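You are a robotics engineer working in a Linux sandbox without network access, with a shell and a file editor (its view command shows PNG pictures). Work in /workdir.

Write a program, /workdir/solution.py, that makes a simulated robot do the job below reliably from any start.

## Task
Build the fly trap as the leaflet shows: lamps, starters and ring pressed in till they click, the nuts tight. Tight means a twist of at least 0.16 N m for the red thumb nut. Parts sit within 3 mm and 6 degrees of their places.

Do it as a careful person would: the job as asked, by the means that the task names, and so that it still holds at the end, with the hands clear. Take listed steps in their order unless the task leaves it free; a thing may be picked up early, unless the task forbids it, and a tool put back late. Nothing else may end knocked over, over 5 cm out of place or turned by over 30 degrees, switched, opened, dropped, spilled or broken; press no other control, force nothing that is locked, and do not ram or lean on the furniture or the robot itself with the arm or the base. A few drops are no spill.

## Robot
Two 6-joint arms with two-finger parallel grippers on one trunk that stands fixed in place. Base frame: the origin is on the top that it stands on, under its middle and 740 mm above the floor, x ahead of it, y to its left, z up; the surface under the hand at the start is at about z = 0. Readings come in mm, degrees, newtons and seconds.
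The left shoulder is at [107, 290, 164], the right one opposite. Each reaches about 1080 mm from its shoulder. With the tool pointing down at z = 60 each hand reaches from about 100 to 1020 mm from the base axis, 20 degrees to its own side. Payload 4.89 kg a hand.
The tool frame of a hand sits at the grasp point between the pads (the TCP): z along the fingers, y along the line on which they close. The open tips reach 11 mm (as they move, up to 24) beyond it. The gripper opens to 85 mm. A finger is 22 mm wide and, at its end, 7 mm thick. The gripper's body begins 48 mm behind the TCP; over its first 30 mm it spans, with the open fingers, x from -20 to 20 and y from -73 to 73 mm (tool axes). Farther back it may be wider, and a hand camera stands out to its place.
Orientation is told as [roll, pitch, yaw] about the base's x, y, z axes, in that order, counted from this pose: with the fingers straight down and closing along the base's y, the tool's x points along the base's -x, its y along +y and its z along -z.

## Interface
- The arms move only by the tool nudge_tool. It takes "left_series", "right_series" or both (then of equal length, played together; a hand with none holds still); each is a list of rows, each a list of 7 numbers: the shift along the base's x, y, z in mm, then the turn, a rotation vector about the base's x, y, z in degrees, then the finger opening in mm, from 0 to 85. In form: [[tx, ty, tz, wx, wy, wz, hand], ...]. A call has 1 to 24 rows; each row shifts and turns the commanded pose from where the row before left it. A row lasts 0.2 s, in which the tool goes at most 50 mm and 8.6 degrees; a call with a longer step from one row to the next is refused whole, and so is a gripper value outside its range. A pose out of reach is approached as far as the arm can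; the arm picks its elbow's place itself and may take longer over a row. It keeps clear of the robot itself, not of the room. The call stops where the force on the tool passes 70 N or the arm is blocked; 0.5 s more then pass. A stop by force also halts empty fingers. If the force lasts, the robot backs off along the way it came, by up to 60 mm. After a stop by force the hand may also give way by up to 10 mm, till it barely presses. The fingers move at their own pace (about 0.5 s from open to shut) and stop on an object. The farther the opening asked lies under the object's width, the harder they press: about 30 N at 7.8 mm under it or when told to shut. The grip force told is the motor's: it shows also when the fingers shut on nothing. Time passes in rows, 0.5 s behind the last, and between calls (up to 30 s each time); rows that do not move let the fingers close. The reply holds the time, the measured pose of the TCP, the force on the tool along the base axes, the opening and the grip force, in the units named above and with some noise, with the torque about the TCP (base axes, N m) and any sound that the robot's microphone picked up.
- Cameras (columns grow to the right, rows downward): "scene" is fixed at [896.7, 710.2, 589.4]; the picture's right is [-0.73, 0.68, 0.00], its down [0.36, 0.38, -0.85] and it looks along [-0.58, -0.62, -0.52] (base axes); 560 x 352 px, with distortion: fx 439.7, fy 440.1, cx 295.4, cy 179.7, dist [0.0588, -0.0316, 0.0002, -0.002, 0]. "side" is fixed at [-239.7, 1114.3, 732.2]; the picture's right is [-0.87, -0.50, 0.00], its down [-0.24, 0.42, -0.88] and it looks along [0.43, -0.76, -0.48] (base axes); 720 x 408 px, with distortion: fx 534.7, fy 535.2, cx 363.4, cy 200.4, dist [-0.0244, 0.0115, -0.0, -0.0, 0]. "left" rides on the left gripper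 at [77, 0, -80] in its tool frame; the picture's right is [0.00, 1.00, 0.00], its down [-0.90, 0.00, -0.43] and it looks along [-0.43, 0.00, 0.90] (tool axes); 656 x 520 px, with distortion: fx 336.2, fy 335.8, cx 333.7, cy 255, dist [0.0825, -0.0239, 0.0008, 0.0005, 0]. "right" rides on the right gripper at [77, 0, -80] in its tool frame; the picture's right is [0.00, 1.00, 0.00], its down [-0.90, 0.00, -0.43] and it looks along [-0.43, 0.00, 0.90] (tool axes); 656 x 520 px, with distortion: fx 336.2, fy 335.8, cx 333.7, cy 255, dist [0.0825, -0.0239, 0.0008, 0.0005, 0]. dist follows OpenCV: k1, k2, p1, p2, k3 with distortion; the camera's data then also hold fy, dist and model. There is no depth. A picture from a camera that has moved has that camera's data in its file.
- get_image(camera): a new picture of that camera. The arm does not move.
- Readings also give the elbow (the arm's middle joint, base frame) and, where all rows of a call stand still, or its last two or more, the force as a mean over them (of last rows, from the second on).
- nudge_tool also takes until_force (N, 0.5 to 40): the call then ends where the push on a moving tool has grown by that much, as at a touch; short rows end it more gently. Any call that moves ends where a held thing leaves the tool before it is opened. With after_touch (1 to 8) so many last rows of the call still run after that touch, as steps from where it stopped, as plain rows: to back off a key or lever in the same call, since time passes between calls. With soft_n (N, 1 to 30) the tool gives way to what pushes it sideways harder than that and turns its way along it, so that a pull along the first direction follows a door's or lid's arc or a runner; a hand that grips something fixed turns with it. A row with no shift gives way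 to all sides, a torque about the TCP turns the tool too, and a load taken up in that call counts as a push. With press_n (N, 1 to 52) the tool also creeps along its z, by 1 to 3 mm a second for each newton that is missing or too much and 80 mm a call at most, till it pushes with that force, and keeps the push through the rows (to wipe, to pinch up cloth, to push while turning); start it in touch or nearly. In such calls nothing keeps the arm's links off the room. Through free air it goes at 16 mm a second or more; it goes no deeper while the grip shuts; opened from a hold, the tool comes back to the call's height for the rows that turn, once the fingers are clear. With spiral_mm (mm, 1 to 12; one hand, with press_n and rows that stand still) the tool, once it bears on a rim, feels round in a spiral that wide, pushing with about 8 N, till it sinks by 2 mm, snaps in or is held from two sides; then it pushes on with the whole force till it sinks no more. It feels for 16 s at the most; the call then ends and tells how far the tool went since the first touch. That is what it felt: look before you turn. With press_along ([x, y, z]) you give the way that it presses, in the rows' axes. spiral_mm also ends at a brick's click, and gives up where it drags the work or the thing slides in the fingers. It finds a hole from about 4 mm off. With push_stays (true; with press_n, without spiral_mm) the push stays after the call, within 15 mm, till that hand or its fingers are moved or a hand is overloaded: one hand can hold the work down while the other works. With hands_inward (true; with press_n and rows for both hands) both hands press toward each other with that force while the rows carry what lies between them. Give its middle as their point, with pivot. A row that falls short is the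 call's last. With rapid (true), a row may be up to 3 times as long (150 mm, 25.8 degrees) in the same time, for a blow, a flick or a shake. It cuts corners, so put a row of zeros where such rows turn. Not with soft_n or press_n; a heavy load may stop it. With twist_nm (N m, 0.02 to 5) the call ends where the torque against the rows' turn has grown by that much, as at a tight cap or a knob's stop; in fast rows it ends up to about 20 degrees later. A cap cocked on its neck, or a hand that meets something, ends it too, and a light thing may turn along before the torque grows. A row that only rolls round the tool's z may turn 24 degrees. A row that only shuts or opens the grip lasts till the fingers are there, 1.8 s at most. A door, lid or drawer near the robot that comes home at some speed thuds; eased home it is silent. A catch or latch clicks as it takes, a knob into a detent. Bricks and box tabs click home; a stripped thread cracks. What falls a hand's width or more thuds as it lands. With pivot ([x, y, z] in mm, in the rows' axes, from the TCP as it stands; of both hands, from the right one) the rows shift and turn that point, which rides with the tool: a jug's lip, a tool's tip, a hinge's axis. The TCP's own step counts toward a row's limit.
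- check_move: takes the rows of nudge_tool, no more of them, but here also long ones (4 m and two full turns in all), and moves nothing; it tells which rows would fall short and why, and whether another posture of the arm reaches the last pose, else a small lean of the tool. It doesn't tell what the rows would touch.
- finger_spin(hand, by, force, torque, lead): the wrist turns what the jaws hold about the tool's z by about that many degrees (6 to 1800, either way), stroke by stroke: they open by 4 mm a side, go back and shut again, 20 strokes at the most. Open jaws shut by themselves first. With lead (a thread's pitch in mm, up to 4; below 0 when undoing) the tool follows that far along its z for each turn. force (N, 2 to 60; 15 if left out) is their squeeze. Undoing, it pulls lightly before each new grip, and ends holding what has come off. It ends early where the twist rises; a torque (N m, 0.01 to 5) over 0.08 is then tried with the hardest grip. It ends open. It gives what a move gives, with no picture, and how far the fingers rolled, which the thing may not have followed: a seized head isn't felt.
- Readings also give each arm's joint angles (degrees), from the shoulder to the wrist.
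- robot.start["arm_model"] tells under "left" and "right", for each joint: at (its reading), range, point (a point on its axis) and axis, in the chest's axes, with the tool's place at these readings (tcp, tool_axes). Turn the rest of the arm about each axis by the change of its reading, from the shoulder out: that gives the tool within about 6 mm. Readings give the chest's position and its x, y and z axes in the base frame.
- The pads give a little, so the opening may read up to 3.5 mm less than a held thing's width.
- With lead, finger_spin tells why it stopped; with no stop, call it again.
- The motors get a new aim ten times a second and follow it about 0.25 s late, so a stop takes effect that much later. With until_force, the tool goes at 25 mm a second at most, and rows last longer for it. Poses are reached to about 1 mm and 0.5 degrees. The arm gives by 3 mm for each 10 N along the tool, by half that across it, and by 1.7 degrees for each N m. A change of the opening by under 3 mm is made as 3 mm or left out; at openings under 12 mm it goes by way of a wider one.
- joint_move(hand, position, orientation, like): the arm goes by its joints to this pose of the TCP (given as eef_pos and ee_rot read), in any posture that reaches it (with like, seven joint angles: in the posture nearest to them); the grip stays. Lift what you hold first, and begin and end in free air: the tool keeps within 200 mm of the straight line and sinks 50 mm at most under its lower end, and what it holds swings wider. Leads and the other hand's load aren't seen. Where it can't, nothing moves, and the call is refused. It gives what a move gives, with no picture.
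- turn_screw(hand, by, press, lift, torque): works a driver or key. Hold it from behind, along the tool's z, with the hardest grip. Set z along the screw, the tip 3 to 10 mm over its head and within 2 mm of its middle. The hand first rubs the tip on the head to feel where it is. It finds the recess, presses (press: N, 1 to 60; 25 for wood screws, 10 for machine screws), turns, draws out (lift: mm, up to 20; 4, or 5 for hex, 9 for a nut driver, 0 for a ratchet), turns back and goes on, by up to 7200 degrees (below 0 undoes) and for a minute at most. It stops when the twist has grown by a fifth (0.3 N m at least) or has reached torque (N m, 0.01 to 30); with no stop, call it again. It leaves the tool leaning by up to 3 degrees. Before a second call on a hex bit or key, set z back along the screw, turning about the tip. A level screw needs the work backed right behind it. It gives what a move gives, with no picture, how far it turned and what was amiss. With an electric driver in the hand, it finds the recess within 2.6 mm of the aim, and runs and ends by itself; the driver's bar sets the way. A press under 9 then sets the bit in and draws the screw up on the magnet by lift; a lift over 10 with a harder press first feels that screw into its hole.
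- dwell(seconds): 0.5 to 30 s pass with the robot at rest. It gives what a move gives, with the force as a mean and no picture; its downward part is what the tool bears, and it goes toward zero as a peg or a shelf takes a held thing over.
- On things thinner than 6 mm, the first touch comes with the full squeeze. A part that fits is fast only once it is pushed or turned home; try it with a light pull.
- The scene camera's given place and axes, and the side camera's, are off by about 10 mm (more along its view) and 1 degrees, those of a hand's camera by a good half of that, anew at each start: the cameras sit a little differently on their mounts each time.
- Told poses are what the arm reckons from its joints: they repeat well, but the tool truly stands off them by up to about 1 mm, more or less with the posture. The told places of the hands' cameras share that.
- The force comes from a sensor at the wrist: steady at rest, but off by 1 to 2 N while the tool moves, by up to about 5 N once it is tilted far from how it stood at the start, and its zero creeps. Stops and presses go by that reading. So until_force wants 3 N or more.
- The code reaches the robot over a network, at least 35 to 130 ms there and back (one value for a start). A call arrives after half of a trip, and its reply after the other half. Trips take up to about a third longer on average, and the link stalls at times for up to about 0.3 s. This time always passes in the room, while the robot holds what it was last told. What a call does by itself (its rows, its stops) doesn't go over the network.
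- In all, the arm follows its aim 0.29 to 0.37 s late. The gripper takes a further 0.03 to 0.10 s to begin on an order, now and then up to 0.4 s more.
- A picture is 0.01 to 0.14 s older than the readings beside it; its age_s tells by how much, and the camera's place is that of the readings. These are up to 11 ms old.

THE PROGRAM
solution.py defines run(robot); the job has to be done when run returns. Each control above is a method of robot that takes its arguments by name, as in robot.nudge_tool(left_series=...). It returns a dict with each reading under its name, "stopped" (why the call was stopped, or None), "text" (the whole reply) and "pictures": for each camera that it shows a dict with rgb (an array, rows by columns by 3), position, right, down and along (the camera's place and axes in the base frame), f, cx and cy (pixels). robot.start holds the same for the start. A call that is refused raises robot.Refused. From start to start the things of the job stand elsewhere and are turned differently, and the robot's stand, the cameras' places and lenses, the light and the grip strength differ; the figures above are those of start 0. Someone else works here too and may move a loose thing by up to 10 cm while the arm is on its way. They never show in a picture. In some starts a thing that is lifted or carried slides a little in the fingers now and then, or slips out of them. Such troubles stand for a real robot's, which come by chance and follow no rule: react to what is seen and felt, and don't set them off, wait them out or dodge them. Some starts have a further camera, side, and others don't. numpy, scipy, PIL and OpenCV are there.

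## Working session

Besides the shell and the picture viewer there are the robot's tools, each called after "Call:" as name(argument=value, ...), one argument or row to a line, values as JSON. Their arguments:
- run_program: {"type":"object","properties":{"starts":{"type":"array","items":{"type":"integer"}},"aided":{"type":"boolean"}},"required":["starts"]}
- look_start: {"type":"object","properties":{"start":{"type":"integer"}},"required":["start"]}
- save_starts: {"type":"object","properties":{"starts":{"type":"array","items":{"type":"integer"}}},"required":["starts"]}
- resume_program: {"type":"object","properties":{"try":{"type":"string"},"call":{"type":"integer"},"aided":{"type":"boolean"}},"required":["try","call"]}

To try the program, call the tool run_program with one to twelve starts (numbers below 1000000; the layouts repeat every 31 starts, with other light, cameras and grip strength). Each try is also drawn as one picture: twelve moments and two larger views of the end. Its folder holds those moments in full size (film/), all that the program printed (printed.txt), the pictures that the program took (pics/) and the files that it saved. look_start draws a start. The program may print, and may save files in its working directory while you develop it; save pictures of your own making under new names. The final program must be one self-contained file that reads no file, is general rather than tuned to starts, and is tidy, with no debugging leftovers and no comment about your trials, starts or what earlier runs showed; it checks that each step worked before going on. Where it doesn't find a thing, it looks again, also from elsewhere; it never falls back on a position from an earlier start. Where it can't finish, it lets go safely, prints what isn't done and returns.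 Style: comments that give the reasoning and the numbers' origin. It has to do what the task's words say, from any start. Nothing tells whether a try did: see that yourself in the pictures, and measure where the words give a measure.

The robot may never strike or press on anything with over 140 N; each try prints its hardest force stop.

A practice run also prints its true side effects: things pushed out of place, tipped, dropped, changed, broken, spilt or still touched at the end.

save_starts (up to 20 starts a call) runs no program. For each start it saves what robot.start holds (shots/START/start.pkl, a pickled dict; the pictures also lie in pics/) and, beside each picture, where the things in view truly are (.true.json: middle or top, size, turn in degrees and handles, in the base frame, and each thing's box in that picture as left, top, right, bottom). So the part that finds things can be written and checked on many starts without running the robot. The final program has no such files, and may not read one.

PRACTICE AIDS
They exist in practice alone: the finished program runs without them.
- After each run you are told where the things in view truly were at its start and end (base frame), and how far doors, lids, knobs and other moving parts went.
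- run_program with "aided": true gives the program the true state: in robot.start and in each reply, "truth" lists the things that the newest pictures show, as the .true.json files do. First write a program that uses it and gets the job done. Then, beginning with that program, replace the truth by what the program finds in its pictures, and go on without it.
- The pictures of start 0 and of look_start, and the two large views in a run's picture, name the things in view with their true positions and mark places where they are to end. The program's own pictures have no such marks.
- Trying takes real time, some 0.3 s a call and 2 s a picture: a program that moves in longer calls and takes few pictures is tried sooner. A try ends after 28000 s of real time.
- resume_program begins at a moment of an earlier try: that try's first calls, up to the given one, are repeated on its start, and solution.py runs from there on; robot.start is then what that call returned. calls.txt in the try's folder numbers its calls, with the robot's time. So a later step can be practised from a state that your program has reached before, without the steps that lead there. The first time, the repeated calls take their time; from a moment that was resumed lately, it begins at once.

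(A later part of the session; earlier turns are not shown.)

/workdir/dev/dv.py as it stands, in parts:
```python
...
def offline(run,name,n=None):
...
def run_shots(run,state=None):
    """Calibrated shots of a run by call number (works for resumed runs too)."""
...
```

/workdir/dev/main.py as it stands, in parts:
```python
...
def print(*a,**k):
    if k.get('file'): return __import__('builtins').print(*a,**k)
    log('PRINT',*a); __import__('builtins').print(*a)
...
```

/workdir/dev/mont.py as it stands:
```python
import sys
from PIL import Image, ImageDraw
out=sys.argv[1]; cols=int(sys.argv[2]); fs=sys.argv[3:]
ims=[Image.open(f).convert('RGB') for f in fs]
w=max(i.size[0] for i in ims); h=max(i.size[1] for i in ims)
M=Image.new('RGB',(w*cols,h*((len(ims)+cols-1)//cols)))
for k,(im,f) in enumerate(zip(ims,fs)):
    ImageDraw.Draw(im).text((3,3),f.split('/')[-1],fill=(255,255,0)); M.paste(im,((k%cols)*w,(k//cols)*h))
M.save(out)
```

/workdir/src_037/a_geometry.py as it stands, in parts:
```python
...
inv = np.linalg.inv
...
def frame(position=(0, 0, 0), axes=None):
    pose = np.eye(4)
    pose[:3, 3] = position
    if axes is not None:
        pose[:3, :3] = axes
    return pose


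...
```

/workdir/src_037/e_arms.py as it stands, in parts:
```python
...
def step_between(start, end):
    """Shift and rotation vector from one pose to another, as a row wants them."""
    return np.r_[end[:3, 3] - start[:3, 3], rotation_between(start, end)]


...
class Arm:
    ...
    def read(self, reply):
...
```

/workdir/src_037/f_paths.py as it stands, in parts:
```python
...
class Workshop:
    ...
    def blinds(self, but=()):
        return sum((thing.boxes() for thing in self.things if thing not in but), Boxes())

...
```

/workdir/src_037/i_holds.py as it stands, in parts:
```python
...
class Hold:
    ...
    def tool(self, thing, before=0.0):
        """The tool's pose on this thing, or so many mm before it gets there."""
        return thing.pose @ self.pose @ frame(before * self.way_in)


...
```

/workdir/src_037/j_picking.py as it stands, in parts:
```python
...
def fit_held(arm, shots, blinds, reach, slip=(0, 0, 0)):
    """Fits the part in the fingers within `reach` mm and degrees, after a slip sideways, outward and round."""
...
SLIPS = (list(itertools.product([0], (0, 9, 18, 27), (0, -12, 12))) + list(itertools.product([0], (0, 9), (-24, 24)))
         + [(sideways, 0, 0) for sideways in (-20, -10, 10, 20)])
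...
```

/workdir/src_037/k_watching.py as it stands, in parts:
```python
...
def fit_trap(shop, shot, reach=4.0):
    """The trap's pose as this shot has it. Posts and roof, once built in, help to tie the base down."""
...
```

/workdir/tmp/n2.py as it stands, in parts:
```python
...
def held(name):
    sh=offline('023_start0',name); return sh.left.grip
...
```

```bash
cd /workdir && grep "stop on\|PRINT\|build_in:" runs/037_start44/log.txt | sed -n '/\[765 /,$p' | cut -c1-170 | head -20; grep -h -A60 "SEAT 14" runs/03[07]_*/log.txt | grep "SEAT\|stop on" | awk '/SEAT 14/{printf "\n"; on=1; next} /SEAT/{on=0} on{printf "%s ", $10}' | tr '\n' '|'; python dev/mont.py tmp/m.png 1 runs/037_start44/f0758_fit_held_756.jpg runs/037_start44/f0763_fit_held_761.jpg
```

```text
[765 1256s c98]    stop on way to 11: out 13.5 [  0.02  -0.26 166.53   0.1   -0.14   0.16] F [ 0.4  0.2 -1.3]
[767 1259s c98]    stop on way to 11: out 12.7 [ -0.28  -0.47 165.73   0.1   -0.14   0.16] F [ 0.4  0.6 -2. ]
[769 1262s c98]    stop on way to 11: out 13.8 [  0.21   0.19 166.83  -0.     0.06   0.06] F [ 0.5  1.3 -1.9]
[771 1265s c98]    stop on way to 11: out 14.2 [ -0.49   0.88 167.23  -0.     0.06   0.06] F [ 0.2  0.4 -2.5]
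[773 1267s c98]    stop on way to 11: out 15.4 [  0.5    1.29 168.43  -0.     0.06   0.06] F [ 0.1  0.3 -2.1]
[775 1270s c98]    stop on way to 11: out 16.5 [  0.49   2.49 169.53  -0.     0.06  -0.44] F [ 0.21  0.   -2.1 ]
[777 1273s c98]    stop on way to 11: out 16.6 [  1.05   1.84 169.63  -0.1   -0.04   0.06] F [ 0.5  0.5 -2.4]
[779 1276s c98]    stop on way to 11: out 16.6 [  0.34   2.44 169.63  -0.1   -0.04   0.06] F [ 0.5  0.6 -2. ]
[781 1279s c98]    stop on way to 11: out 13.0 [ -0.59  -0.02 166.03  -0.     0.26  -0.14] F [ 0.7  0.3 -1.4]
[783 1282s c98]    stop on way to 11: out 15.9 [  1.15   1.04 168.94  -0.3   -0.24   0.16] F [-0.58 -3.1  -0.3 ]
[785 1285s c98]    stop on way to 11: out 16.9 [  2.58   3.7  169.94  -0.     0.06  -0.34] F [ 0.7  0.8 -2.1]
[787 1288s c98]    stop on way to 11: out 16.5 [  2.65   2.1  169.54  -0.    -0.04   0.16] F [ 0.8   0.51 -2.  ]
[789 1290s c98]    stop on way to 11: out 16.6 [  1.54   3.29 169.63  -0.    -0.04   0.16] F [ 0.71  0.   -2.2 ]
[791 1293s c98]    stop on way to 11: out 16.6 [  1.15   1.99 169.63   0.2    0.16   0.56] F [ 0.4  1.  -1.3]
[792 1294s c98] build_in:2362 / put_in:2060 / slide_home:1977
[792 1294s c98] PRINT roof: the roof does not go in
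[793 1296s c98] build_in:2362 / put_in:2052 / wrapper:2552 / hover:1920 / travel:1094
[793 1296s c98] PRINT roof: no way for the left arm
[793 1296s c98] build_in:2362 / put_in:2052 / wrapper:2552 / hover:1920 / travel:1094
[793 1296s c98] PRINT roof: no way for the left arm
|0.7 |14.2 13.9 14.2 15.7 13.9 0.8 |0.5 |0.4 |0.4 |0.4 |1.1 |12.9 12.5 0.3 |0.2 |13.8 0.1 |13.0 0.4 |13.5 12.7 13.8 14.2 15.4 16.5 16.6 16.6 13.0 15.9 16.9 |13.7 0.6 |0.5 |0.7 |13.4 0.8 |0.6 |-0.2 |0.0 |14.6 13.8 12.7 13.8 14.4 15.1 16.5 16.2 14.1 15.3 16.7 17.7 18.0 14.7 0.5 |0.7 
```

View /workdir/tmp/m.png

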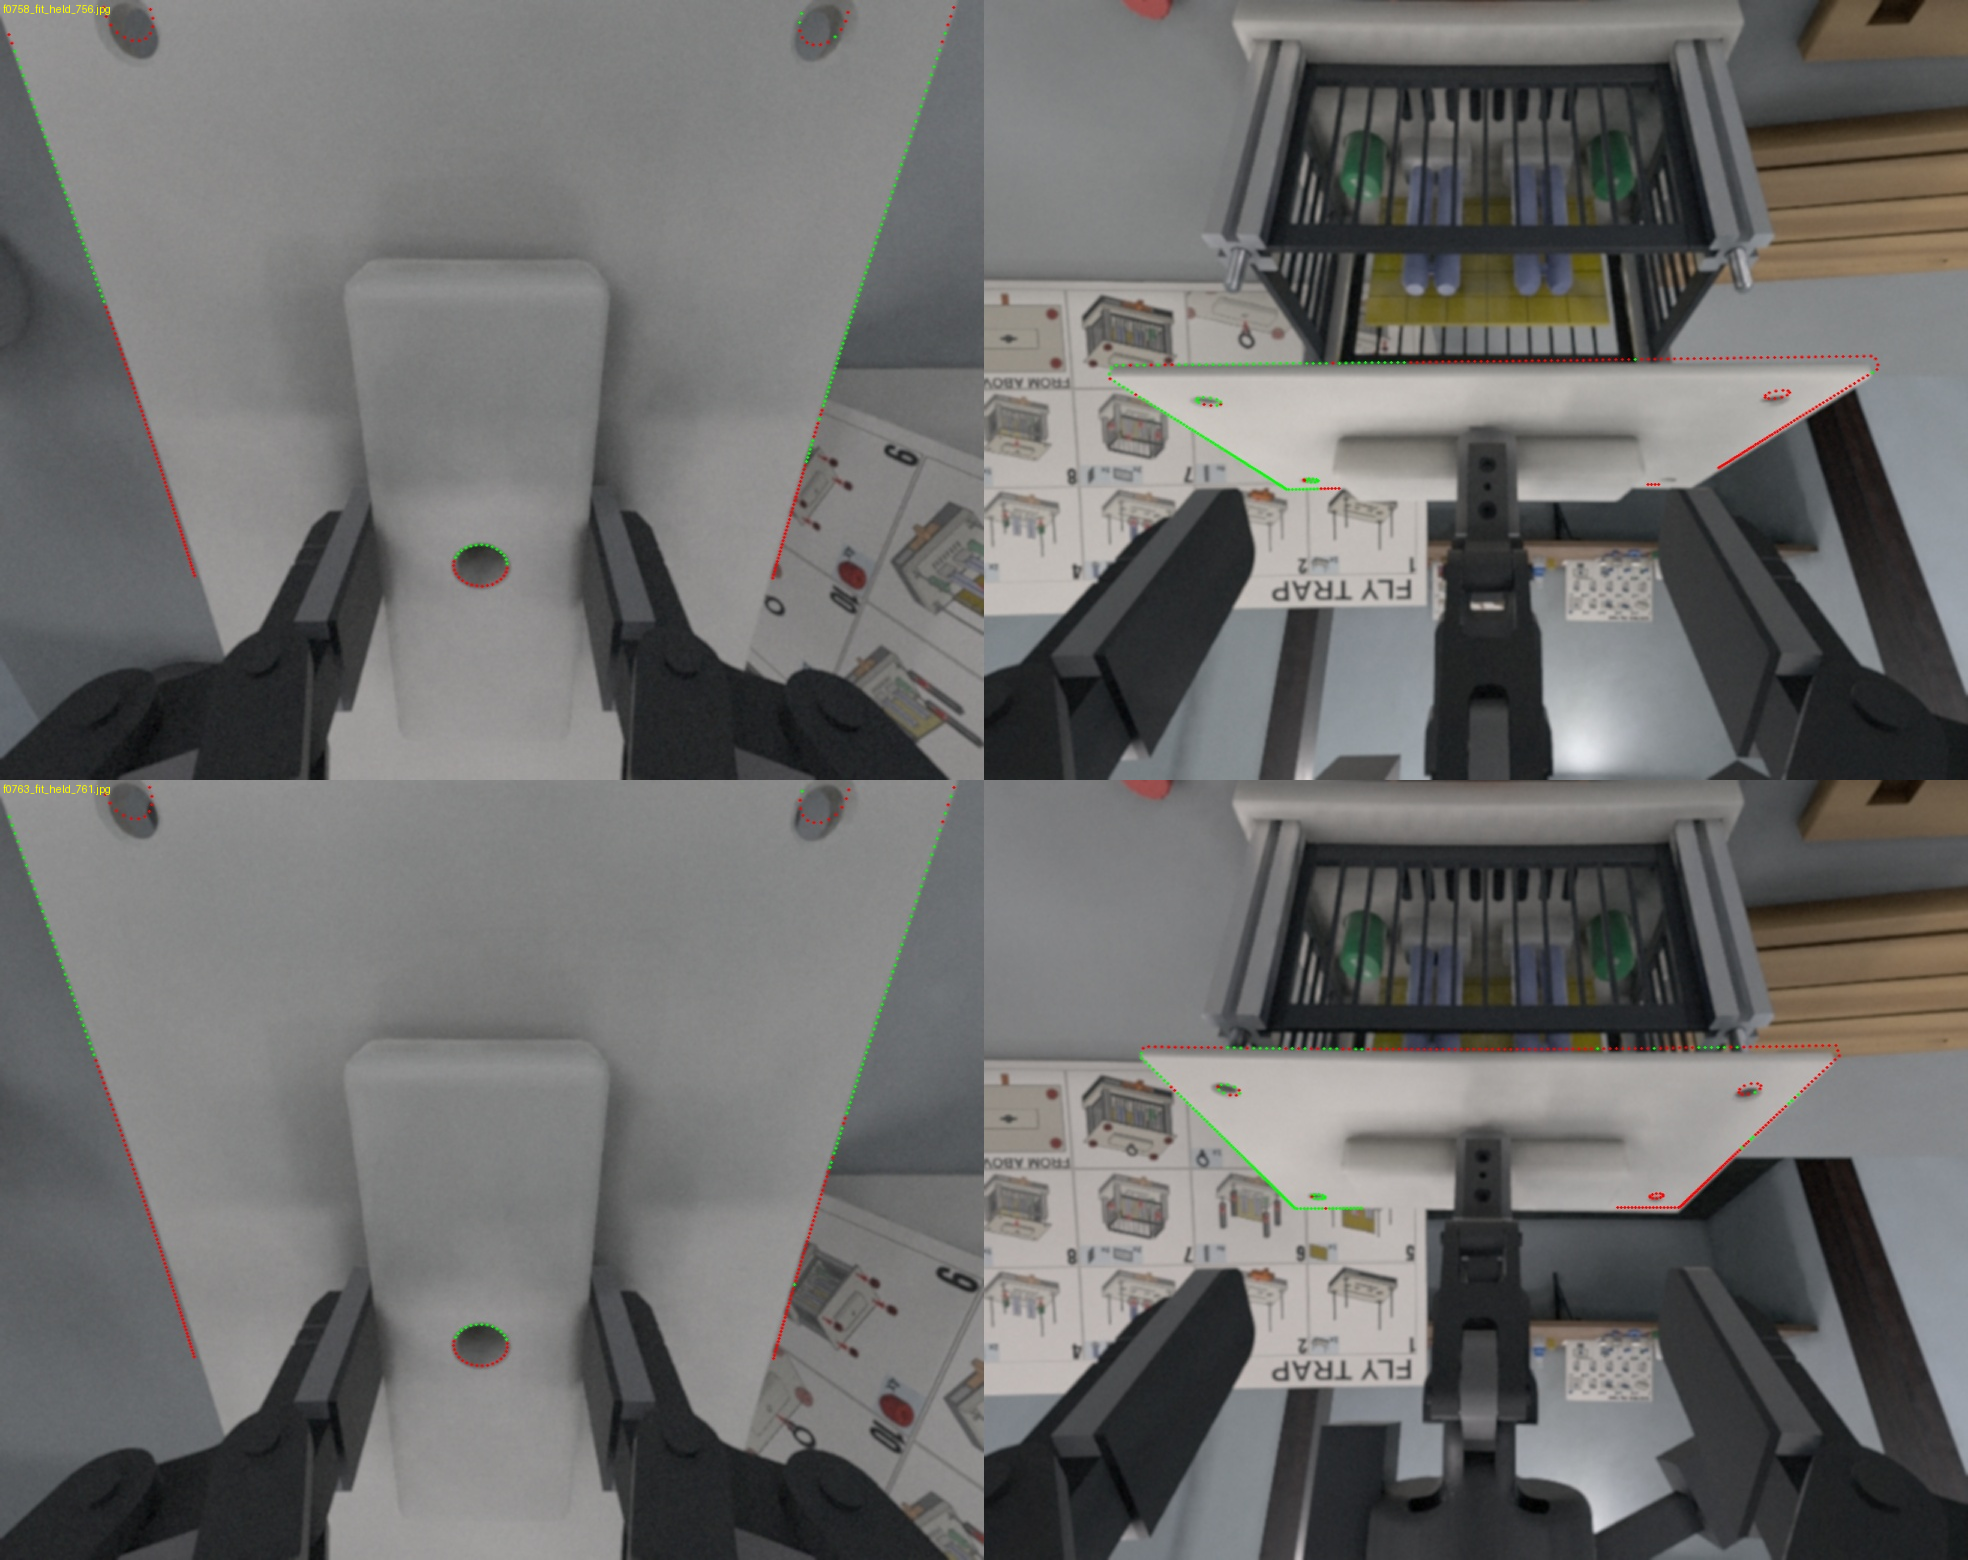

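```bash
cd /workdir && cat > tmp/q3.py <<'EOF'
exec(open('/workdir/dev/dv.py').read())
import time
shop=offline('037_start44','trouble792'); S=run_shots('037_start44'); arm=shop.left
shots=[S[756],S[758]]; arm.tool=S[756].tool; arm.grip=inv(arm.hold.pose); arm.held.pose=arm.tool@arm.grip
f=fit_trap(shop,shots[1]); shots[1].eye=inv(f.moved)@shots[1].eye
bl=shop.blinds([arm.held])
def show(tag,f): print(tag,np.round(f.shares,2),round(f.evidence),step_between(inv(arm.hold.pose)@frame(arm.hold.at),f.grip@frame(arm.hold.at)))
show('first',fit_held(arm,shots,bl,4))
for slip in SLIPS[:6]+SLIPS[-3:-1]+[(a,b,c) for a in (0,) for b in (0,2) for c in (-3,-1.5,1.5,3)]: show(slip,fit_held(arm,shots,bl,6.5 if slip in SLIPS else 2,slip))
EOF
python tmp/q3.py
```

```text
first [0.43 0.48] 36 [ 2.47 -0.03 -1.02  0.02 -0.69 -0.01]
(0, 0, 0) [0.24 0.57] 28 [ 4.53 -0.03 -1.64  0.   -0.98  0.01]
(0, 0, -12) [0.14 0.19] -82 [ 0.2  -0.    0.15  0.   -5.74  0.01]
(0, 0, 12) [0.14 0.14] -95 [ 1.5  -0.03 -0.6   0.    5.63  0.  ]
(0, 9, 0) [0.12 0.34] -55 [-2.04 -0.01  2.57  0.    2.96  0.  ]
(0, 9, -12) [0.09 0.17] -102 [ -4.39   0.01   3.28  -0.   -13.03  -0.01]
(0, 9, 12) [0.07 0.34] -70 [-5.22 -0.01  5.59  0.    5.42 -0.  ]
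(-10, 0, 0) [0.59 0.27] 23 [-3.77 -0.21  0.34  0.01  0.43  0.15]
(10, 0, 0) [0.29 0.55] 30 [ 4.83  0.01 -1.66  0.   -1.07 -0.  ]
(0, 0, -3) [0.46 0.42] 31 [ 1.98  0.1  -0.71  0.01 -0.72 -0.  ]
(0, 0, -1.5) [0.54 0.41] 44 [ 1.39  0.11 -0.76  0.   -0.52 -0.1 ]
(0, 0, 1.5) [0.58 0.39] 48 [ 1.22  0.14 -0.72 -0.   -0.47 -0.13]
(0, 0, 3) [0.68 0.25] 52 [ 1.82 -0.04  0.08 -0.01  0.58  0.24]
(0, 2, -3) [0.41 0.39] 12 [ 1.72  0.04 -0.21 -0.   -0.89 -0.02]
(0, 2, -1.5) [0.83 0.23] 68 [ 3.14  0.04 -0.09  0.    0.14 -0.03]
(0, 2, 1.5) [0.72 0.21] 49 [ 2.49  0.01 -0.01 -0.    0.35  0.09]
(0, 2, 3) [0.66 0.24] 47 [ 1.77 -0.08  0.16 -0.    0.63  0.26]
```

```bash
cd /workdir && wc -l src/*.py && cat src/a_geometry.py src/b_edges.py
```

```text
   137 src/a_geometry.py
   290 src/b_edges.py
   132 src/c_shapes.py
   116 src/d_body.py
   178 src/e_arms.py
   235 src/f_paths.py
   160 src/g_finding.py
   157 src/h_survey.py
   129 src/i_holds.py
   219 src/j_picking.py
    80 src/k_watching.py
   215 src/l_seating.py
   189 src/m_clearing.py
   176 src/n_job.py
  2413 total
import copy
import itertools
import math

import cv2
import numpy as np
from scipy.ndimage import maximum_filter
from scipy.optimize import least_squares
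from scipy.spatial.transform import Rotation

# ----------------------------------------------------------------------------
# Poses (4 x 4 matrices, mm and degrees) and boxes
# ----------------------------------------------------------------------------
X, Y, Z = np.eye(3)
inv = np.linalg.inv
norm = np.linalg.norm


def frame(position=(0, 0, 0), axes=None):
    pose = np.eye(4)
    pose[:3, 3] = position
    if axes is not None:
        pose[:3, :3] = axes
    return pose


def shift(x=0.0, y=0.0, z=0.0):
    return frame((x, y, z))


def turn(x=0.0, y=0.0, z=0.0):
    """Pose turned by this rotation vector."""
    return frame(axes=cv2.Rodrigues(np.radians([x, y, z], dtype=float))[0])


def displaced(values):
    """Pose from three shifts and a rotation vector."""
    return shift(*values[:3]) @ turn(*values[3:6])


def apply(pose, points):
    return np.asarray(points, float) @ pose[:3, :3].T + pose[:3, 3]


def unit(vectors):
    return vectors / np.maximum(norm(vectors, axis=-1, keepdims=True), 1e-9)


def rotation_between(start, end):
    """Rotation vector, in the outer frame, that turns one pose into another."""
    return Rotation.from_matrix(end[:3, :3] @ start[:3, :3].T).as_rotvec(degrees=True)


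def heading(vector):
    return math.degrees(math.atan2(vector[1], vector[0]))


def angle_between(a, b):
    return math.degrees(math.acos(np.clip(unit(a) @ unit(b), -1, 1)))


def wrap(angle, period=360.0):
    return (angle + period / 2) % period - period / 2


CORNERS = np.array(list(itertools.product((-1, 1), repeat=3)), float)


class Boxes:
    """Oriented boxes, for both collision and line-of-sight tests."""

    def __init__(self, middles=(), halves=(), axes=None):
        self.middles = np.reshape(middles, (-1, 3)).astype(float)
        self.halves = np.reshape(halves, (-1, 3)).astype(float)
        self.axes = np.tile(np.eye(3), (len(self), 1, 1)) if axes is None else axes

    @staticmethod
    def spanning(*spans):
        """From (x0, x1, y0, y1, z0, z1) rows."""
        spans = np.reshape(spans, (-1, 3, 2)).astype(float)
        return Boxes(spans.mean(2), abs(spans[..., 1] - spans[..., 0]) / 2)

    def __len__(self):
        return len(self.middles)

    def __add__(self, other):
        return Boxes(np.vstack([self.middles, other.middles]), np.vstack([self.halves, other.halves]),
                     np.vstack([self.axes, other.axes]))

    def __getitem__(self, which):
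        return Boxes(self.middles[which], self.halves[which], self.axes[which].reshape(-1, 3, 3))

    def at(self, pose):
        return Boxes(apply(pose, self.middles), self.halves, pose[:3, :3] @ self.axes)

    def grown(self, margin):
        return Boxes(self.middles, np.maximum(self.halves + margin, 0.05), self.axes)

    def corners(self):
        local = CORNERS[None] * self.halves[:, None]
        return (local @ self.axes.transpose(0, 2, 1) + self.middles[:, None]).reshape(-1, 3)

    def local(self, points):
        return (points[None] - self.middles[:, None]) @ self.axes

    def hide(self, eye, points, beyond=1.0):
        """[box, point]: the box cuts the line of sight (slab test), up to `beyond` times its length."""
        start = self.local(eye[None])
        way = self.local(points) - start
        way = np.where(abs(way) < 1e-9, 1e-9, way)
        one, two = (-self.halves[:, None] - start) / way, (self.halves[:, None] - start) / way
        enter, leave = np.minimum(one, two).max(2), np.maximum(one, two).min(2)
        return (enter < leave) & (enter < beyond) & (leave > 0)

    def gap_to_balls(self, balls):
        """Least distance to balls given as (x, y, z, radius) rows."""
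        if not len(self) or not len(balls):
            return math.inf
        outside = abs(self.local(balls[:, :3])) - self.halves[:, None]
        return (norm(np.maximum(outside, 0), axis=2) + np.minimum(outside.max(2), 0) - balls[:, 3]).min()

    def gap(self, other, care=40.0):
        """Least gap to other boxes along the 15 separating axes; at most `care`."""
        if not len(self) or not len(other):
            return care
        i, j = np.nonzero(norm(np.maximum(abs(other.local(self.middles)) - other.halves[:, None], 0), axis=2).T
                          < norm(self.halves, axis=1)[:, None] + care)
        if not len(i):
            return care
        a, b = self.axes[i].transpose(0, 2, 1), other.axes[j].transpose(0, 2, 1)
        crossed = np.cross(a[:, :, None], b[:, None]).reshape(-1, 9, 3)
        crossed = np.where(norm(crossed, axis=2, keepdims=True) > 1e-3, unit(crossed), a[:, :1])
        tried = np.concatenate([a, b, crossed], axis=1)
        apart = abs(tried @ (self.middles[i] - other.middles[j])[..., None])
        apart -= abs(tried @ self.axes[i]) @ self.halves[i][..., None]
        apart -= abs(tried @ other.axes[j]) @ other.halves[j][..., None]
        return min(care, apart.max(1).min())
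# ----------------------------------------------------------------------------
# Shapes and their edges in a picture
# ----------------------------------------------------------------------------
# A tint weighs R, G, B (the table reads 1, 1, 1) so that the inside of an edge scores higher than the
# outside. A fourth entry of 1 accepts an edge of either sense, where the background can be anything.
DARK = (-0.33, -0.34, -0.33, 0)
BRIGHT = (0.33, 0.34, 0.33, 0)
GREY = (0.33, 0.34, 0.33, 1)
GREEN = (-1.0, 1.3, -0.3, 0)
RED = (0.7, -0.7, 0.0, 0)
ORANGE = (0.7, -0.2, -0.5, 0)
YELLOW = (-0.3, 0.8, -0.5, 0)
BLUE = (-0.8, -0.2, 1.0, 0)


def along_polygon(corners, step):
    """Points about `step` apart on a closed polygon, with the way that it runs there."""
    ways = np.roll(corners, -1, 0) - corners
    lengths = norm(ways, axis=1)
    ends = np.cumsum(lengths)
    count = max(8, int(ends[-1] / step))
    at = (np.arange(count) + 0.5) * ends[-1] / count
    side = np.searchsorted(ends, at)
    tangents = unit(ways[side])
    return corners[side] + tangents * (at - ends[side] + lengths[side])[:, None], tangents


class Hull:
    """The outline of a convex piece. `own` lists the shape's boxes that the piece itself fills."""

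    def __init__(self, points, tint, own=()):
        self.points, self.tint, self.own = np.asarray(points, float), tint, own

    def edges(self, eye, step):
        middle = self.points.mean(0)
        ahead = unit(middle - eye)
        right = unit(np.cross(ahead, np.eye(3)[abs(ahead).argmin()]))
        seen = (self.points - eye) @ np.array([right, np.cross(ahead, right), ahead]).T
        if seen[:, 2].min() < 5:
            return np.zeros((3, 0, 3))
        rim = cv2.convexHull((seen[:, :2] / seen[:, 2:] * 1000).astype(np.float32), returnPoints=False).ravel()
        points, tangents = along_polygon(self.points[rim], step)
        # Stretches that run almost along the line of sight shrink to a dot in the picture.
        normals = np.cross(tangents, unit(points - eye))
        keep = norm(normals, axis=1) > 0.35
        normals = unit(normals) * np.sign(((points - middle) * normals).sum(1))[:, None]
        return points[keep], tangents[keep], normals[keep]


class Tube:
    """Both outlines of a round bar or ring, given points on its middle line."""

    def __init__(self, line, radius, tint, own=()):
        self.line, self.radius, self.tint, self.own = np.asarray(line, float), radius, tint, own

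    def edges(self, eye, step):
        tangents = unit(np.gradient(self.line, axis=0))
        normals = np.cross(tangents, unit(self.line - eye))
        keep = norm(normals, axis=1) > 0.2
        keep[np.arange(len(keep)) % max(1, round(step / norm(self.line[1] - self.line[0]))) > 0] = False
        line, tangents, normals = self.line[keep], tangents[keep], unit(normals[keep])
        normals = np.vstack([normals, -normals])
        return np.vstack([line, line]) + normals * self.radius, np.vstack([tangents, tangents]), normals


class Mark:
    """A closed, flat outline on a face: a hole's rim or a print. It runs anticlockwise as seen from outside."""

    def __init__(self, corners, tint, own=()):
        self.corners, self.tint, self.own = np.asarray(corners, float), tint, own
        self.facing = unit(np.cross(self.corners, np.roll(self.corners, -1, 0)).sum(0))

    def edges(self, eye, step):
        points, tangents = along_polygon(self.corners, step)
        keep = unit(eye - points) @ self.facing > 0.2
        return points[keep], tangents[keep], np.cross(tangents, self.facing)[keep]


def circle(radius, z, x=0.0, y=0.0, count=24):
    angles = np.arange(count) * 2 * math.pi / count
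    return np.c_[x + radius * np.cos(angles), y + radius * np.sin(angles), np.full(count, z)]


def rectangle(half_x, half_y, z, x=0.0, y=0.0, radius=0.0):
    arcs = circle(radius, z, count=12)[[[0, 1, 2, 3], [3, 4, 5, 6], [6, 7, 8, 9], [9, 10, 11, 0]]]
    signs = np.array([[1, 1, 0], [-1, 1, 0], [-1, -1, 0], [1, -1, 0]])
    points = arcs + (signs * [half_x - radius, half_y - radius, 0] + [x, y, 0])[:, None]
    return points.reshape(-1, 3) if radius else points[:, 0]


def block(half_x, half_y, z0, z1, radius=0.0, x=0.0, y=0.0):
    """Corner points of a box whose edges are rounded by `radius`."""
    levels = [(z0, 1.0), (z0 + 0.3 * radius, 0.3), (z0 + radius, 0.0),
              (z1 - radius, 0.0), (z1 - 0.3 * radius, 0.3), (z1, 1.0)] if radius else [(z0, 0), (z1, 0)]
    return np.vstack([rectangle(half_x - k * radius, half_y - k * radius, z, x, y, radius * (1 - k))
                      for z, k in levels])


def lathe(*profile, x=0.0, y=0.0):
    """Points of a round body from (radius, z) pairs."""
    return np.vstack([circle(radius, z, x, y) for radius, z in profile])


def upright(z0, z1, x=0.0, y=0.0):
    return np.linspace((x, y, z0), (x, y, z1), int(z1 - z0) + 1)


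class Shape:
    """What a thing looks like (pieces) and the room that it takes (boxes)."""

    def __init__(self, pieces, boxes):
        self.pieces, self.boxes = pieces, boxes

    def edges(self, eye, step):
        """Points, tangents, outward normals and tints of the edges that the shape itself leaves in view."""
        found = []
        for piece in self.pieces:
            points, tangents, normals = piece.edges(eye, step)
            others = self.boxes[[k for k in range(len(self.boxes)) if k not in piece.own]]
            # An outline that has more of the shape right behind it doesn't show the tint's contrast.
            behind = 1.0 if isinstance(piece, Mark) else 9.0
            keep = ~others.hide(eye, points + 0.7 * normals, behind).any(0)
            found.append(np.c_[points, tangents, normals, np.tile(piece.tint, (len(points), 1))][keep])
        found = np.vstack(found)
        return found[:, :3], found[:, 3:6], found[:, 6:9], found[:, 9:]


class Shot:
    """A hand camera's picture, with colours scaled so that the grey table reads about 1, 1, 1."""

    def __init__(self, picture, eye, tool, opening):
        self.eye, self.tool, self.opening = eye, tool, opening
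        self.lens = np.array([[picture["f"], 0, picture["cx"]],
                              [0, picture.get("fy", picture["f"]), picture["cy"]], [0, 0, 1.0]])
        self.distortion = np.array(picture.get("dist", np.zeros(5)), float)
        rgb = picture["rgb"].astype(np.float32)
        self.height, self.width = rgb.shape[:2]
        pixels = np.mgrid[:self.width:4, :self.height:4].reshape(2, -1).T
        some, spots = rgb[pixels[:, 1], pixels[:, 0]], self.on_level(pixels, 0)
        greyish = (some.min(1) > 0.62 * some.max(1)) & (some.min(1) > 40)
        # The floor is grey too, so the room between the arms and ahead of them is preferred, where there is table.
        on_table = greyish & (abs(spots[:, :2] - (350, 0)) < (400, 550)).all(1)
        white = next((np.median(some[these], 0) for these in (on_table, greyish) if these.sum() > 400), 90)
        self.rgb = cv2.GaussianBlur(rgb / np.float32(white), (0, 0), 0.6)

    def pixels(self, seen):
        """Pixels of points given in the camera's frame (OpenCV's lens model)."""
        depth = np.maximum(seen[..., 2], 1e-3)
        # Beyond a slope of 1.5 a point is far outside the picture, where the polynomial folds back.
        x, y = np.clip(seen[..., 0] / depth, -1.5, 1.5), np.clip(seen[..., 1] / depth, -1.5, 1.5)
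        k1, k2, p1, p2, k3 = self.distortion
        r2 = np.minimum(x * x + y * y, 2.0)
        radial = 1 + r2 * (k1 + r2 * (k2 + r2 * k3))
        u = x * radial + 2 * p1 * x * y + p2 * (r2 + 2 * x * x)
        v = y * radial + p1 * (r2 + 2 * y * y) + 2 * p2 * x * y
        return np.stack([u * self.lens[0, 0] + self.lens[0, 2], v * self.lens[1, 1] + self.lens[1, 2]], -1)

    def project(self, points):
        return self.pixels(apply(inv(self.eye), points))

    def rays(self, pixels):
        flat = cv2.undistortPoints(np.reshape(pixels, (-1, 1, 2)).astype(float), self.lens, self.distortion)
        return np.c_[flat.reshape(-1, 2), np.ones(len(flat))] @ self.eye[:3, :3].T

    def on_level(self, pixels, z):
        rays = self.rays(pixels)
        return self.eye[:3, 3] + rays * (z - self.eye[2, 3]) / np.minimum(rays[:, 2:], -1e-3)

    def inside(self, pixels, border):
        return ((pixels > border) & (pixels < np.array([self.width, self.height]) - 1 - border)).all(-1)

    def colours(self, pixels):
        pixels = pixels.astype(np.float32)
        return cv2.remap(self.rgb, pixels[..., 0], pixels[..., 1], cv2.INTER_CUBIC, borderMode=cv2.BORDER_REPLICATE)


class Trace:
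    """A shape's edge points in one shot, each with the edge strength found along its normal."""
    STEP = 0.5    # px between samples along a normal

    def __init__(self, shot, shape, place, blinds, values, reach):
        self.shot, self.place = shot, place
        seen_from = place(values)
        eye = inv(seen_from)[:3, 3]
        spacing = 3.0 * max(norm(shape.boxes.middles.mean(0) - eye), 80.0) / shot.lens[0, 0]
        points, tangents, normals, tints = shape.edges(eye, spacing)
        seen = apply(seen_from, points)
        pixels = shot.pixels(seen)
        keep = shot.inside(pixels, 4) & (seen[:, 2] > 20) & ~blinds.hide(np.zeros(3), seen).any(0)
        self.points, self.start, tints = points[keep], pixels[keep], tints[keep]
        along = unit(self.pixels(values, tangents[keep] * 0.1) - self.start)
        outward = self.pixels(values, normals[keep] * 0.1) - self.start
        self.normals = unit(outward - along * (outward * along).sum(1, keepdims=True))
        self.offsets = np.arange(-reach, reach + 0.01, self.STEP)
        self.strength = np.zeros((len(self.points), len(self.offsets)))
        if len(self.points):
            wider = np.arange(-reach - 1, reach + 1.01, self.STEP)
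            spots = self.start[:, None] + self.normals[:, None] * wider[:, None]
            colours = sum(shot.colours(spots + k * along[:, None]) for k in (-1, 0, 1)) / 3
            # In the shade the same edge has less contrast, so it counts up to twice.
            level = (colours * tints[:, None, :3]).sum(2) / np.clip(colours.max(2).max(1, keepdims=True), 0.5, 1)
            fall = level[:, :-4] + level[:, 1:-3] - level[:, 3:-1] - level[:, 4:]
            self.strength = np.where(tints[:, 3:] > 0, abs(fall), fall) / 2

    def pixels(self, values, offsets=0.0):
        return self.shot.pixels(apply(self.place(values), self.points + offsets))

    def moved(self, values):
        """How far each point has moved along its normal since the trace was taken."""
        return ((self.pixels(values) - self.start) * self.normals).sum(1)

    def edges(self, spread):
        """Offset of the likeliest edge for each point, to a fraction of a pixel, and a weight of 0 to 1."""
        s = self.strength
        peaks = np.zeros(s.shape, bool)
        peaks[:, 1:-1] = (s[:, 1:-1] >= s[:, :-2]) & (s[:, 1:-1] > s[:, 2:])
        merit = np.where(peaks, clearness(s) * np.exp(-0.5 * (self.offsets / spread) ** 2), 0)
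        best, rows = np.clip(merit.argmax(1), 1, s.shape[1] - 2), np.arange(len(s))
        before, top, after = s[rows, best - 1], s[rows, best], s[rows, best + 1]
        fraction = np.clip(0.5 * (before - after) / np.minimum(before - 2 * top + after, -1e-6), -0.5, 0.5)
        return self.offsets[best] + fraction * self.STEP, np.where(merit.max(1) > 0, clearness(top), 0)


def clearness(strength):
    """0 for grain (under 0.03 of the table's brightness), rising toward 1 for a plain edge."""
    above = np.maximum(strength - 0.03, 0)
    return above / (above + 0.08)


class Fit:
    """Moves shapes until their edges lie on those in the pictures.

    A job is (shot, shape, place, blinds): place(values) is the shape's pose in the camera's frame, and blinds
    are the boxes, in that frame, that may hide it. `sigma` says how far each value may stray from 0.
    `sweep` maps a few values to (range, step) for a first exhaustive search, which steps over false edges.
    Of the `count` edge points in view, a `share` ends on an edge; `evidence` adds those up, less the others.
    """
    EDGE_NOISE = 1.0    # px; neighbouring points share their errors, so this is well above one point's scatter

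    def __init__(self, jobs, sigma, sweep=None, start=None):
        self.jobs, self.sigma = jobs, np.array(sigma, float)
        self.values = np.zeros(len(sigma)) if start is None else np.array(start, float)
        self.count, self.share, self.shares, self.evidence = 0, 0.0, [0.0] * len(jobs), 0.0
        if sweep:
            self.search(sweep)
        for reach in (4.0, 3.0, 2.0, 2.0):
            self.refine(reach)

    def trace(self, reach):
        return [Trace(*job, self.values, reach) for job in self.jobs]

    def slopes(self, traces):
        here = np.concatenate([t.moved(self.values) for t in traces])
        nudged = [np.concatenate([t.moved(self.values + step) for t in traces])
                  for step in 0.01 * np.eye(len(self.values))]
        return here, (np.array(nudged) - here).T / 0.01

    def search(self, sweep):
        slopes = self.slopes(self.trace(1.0))[1][:, list(sweep)]
        if not len(slopes):
            return
        widest = norm(slopes * [span for span, _ in sweep.values()], axis=1)
        reach = float(min(40, math.ceil(np.percentile(widest, 90)) + 2))
        merit = clearness(np.vstack([t.strength for t in self.trace(reach)])).astype(np.float32)
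        merit = cv2.GaussianBlur(merit, (7, 1), 1.2)
        grid = np.array(list(itertools.product(*[np.linspace(-span, span, 2 * round(span / step) + 1)
                                                 for span, step in sweep.values()])))
        some = np.arange(0, len(merit), 1 + len(merit) // 300)
        columns = np.rint((grid @ slopes[some].T + reach) / Trace.STEP).astype(int)
        scores = merit[some, np.clip(columns, 0, merit.shape[1] - 1)].mean(1)
        scores -= 0.01 * ((grid / [span for span, _ in sweep.values()]) ** 2).sum(1)
        self.values[list(sweep)] += grid[scores.argmax()]

    def refine(self, reach):
        traces = self.trace(reach)
        found = [t.edges(reach / 1.5) for t in traces]
        targets, weights = (np.concatenate(column) for column in zip(*found))
        self.count = len(targets)
        if self.count < 5:
            return
        for _ in range(3):
            here, slopes = self.slopes(traces)
            trust = weights / (1 + ((targets - here) / (reach / 4)) ** 2) ** 2 / self.EDGE_NOISE ** 2
            stiffness = slopes.T @ (slopes * trust[:, None]) + np.diag(self.sigma ** -2.0)
            self.values += np.linalg.solve(stiffness, slopes.T @ (trust * (targets - here))
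                                           - self.values / self.sigma ** 2)
        matched = [(abs(at - t.moved(self.values)) < 1.0) & (weight > 0.25) for t, (at, weight) in zip(traces, found)]
        self.shares = [m.mean() if len(m) else 0.0 for m in matched]
        self.share = np.concatenate(matched).mean()
        self.evidence = (weights * np.concatenate(matched) - 0.25).sum()
```

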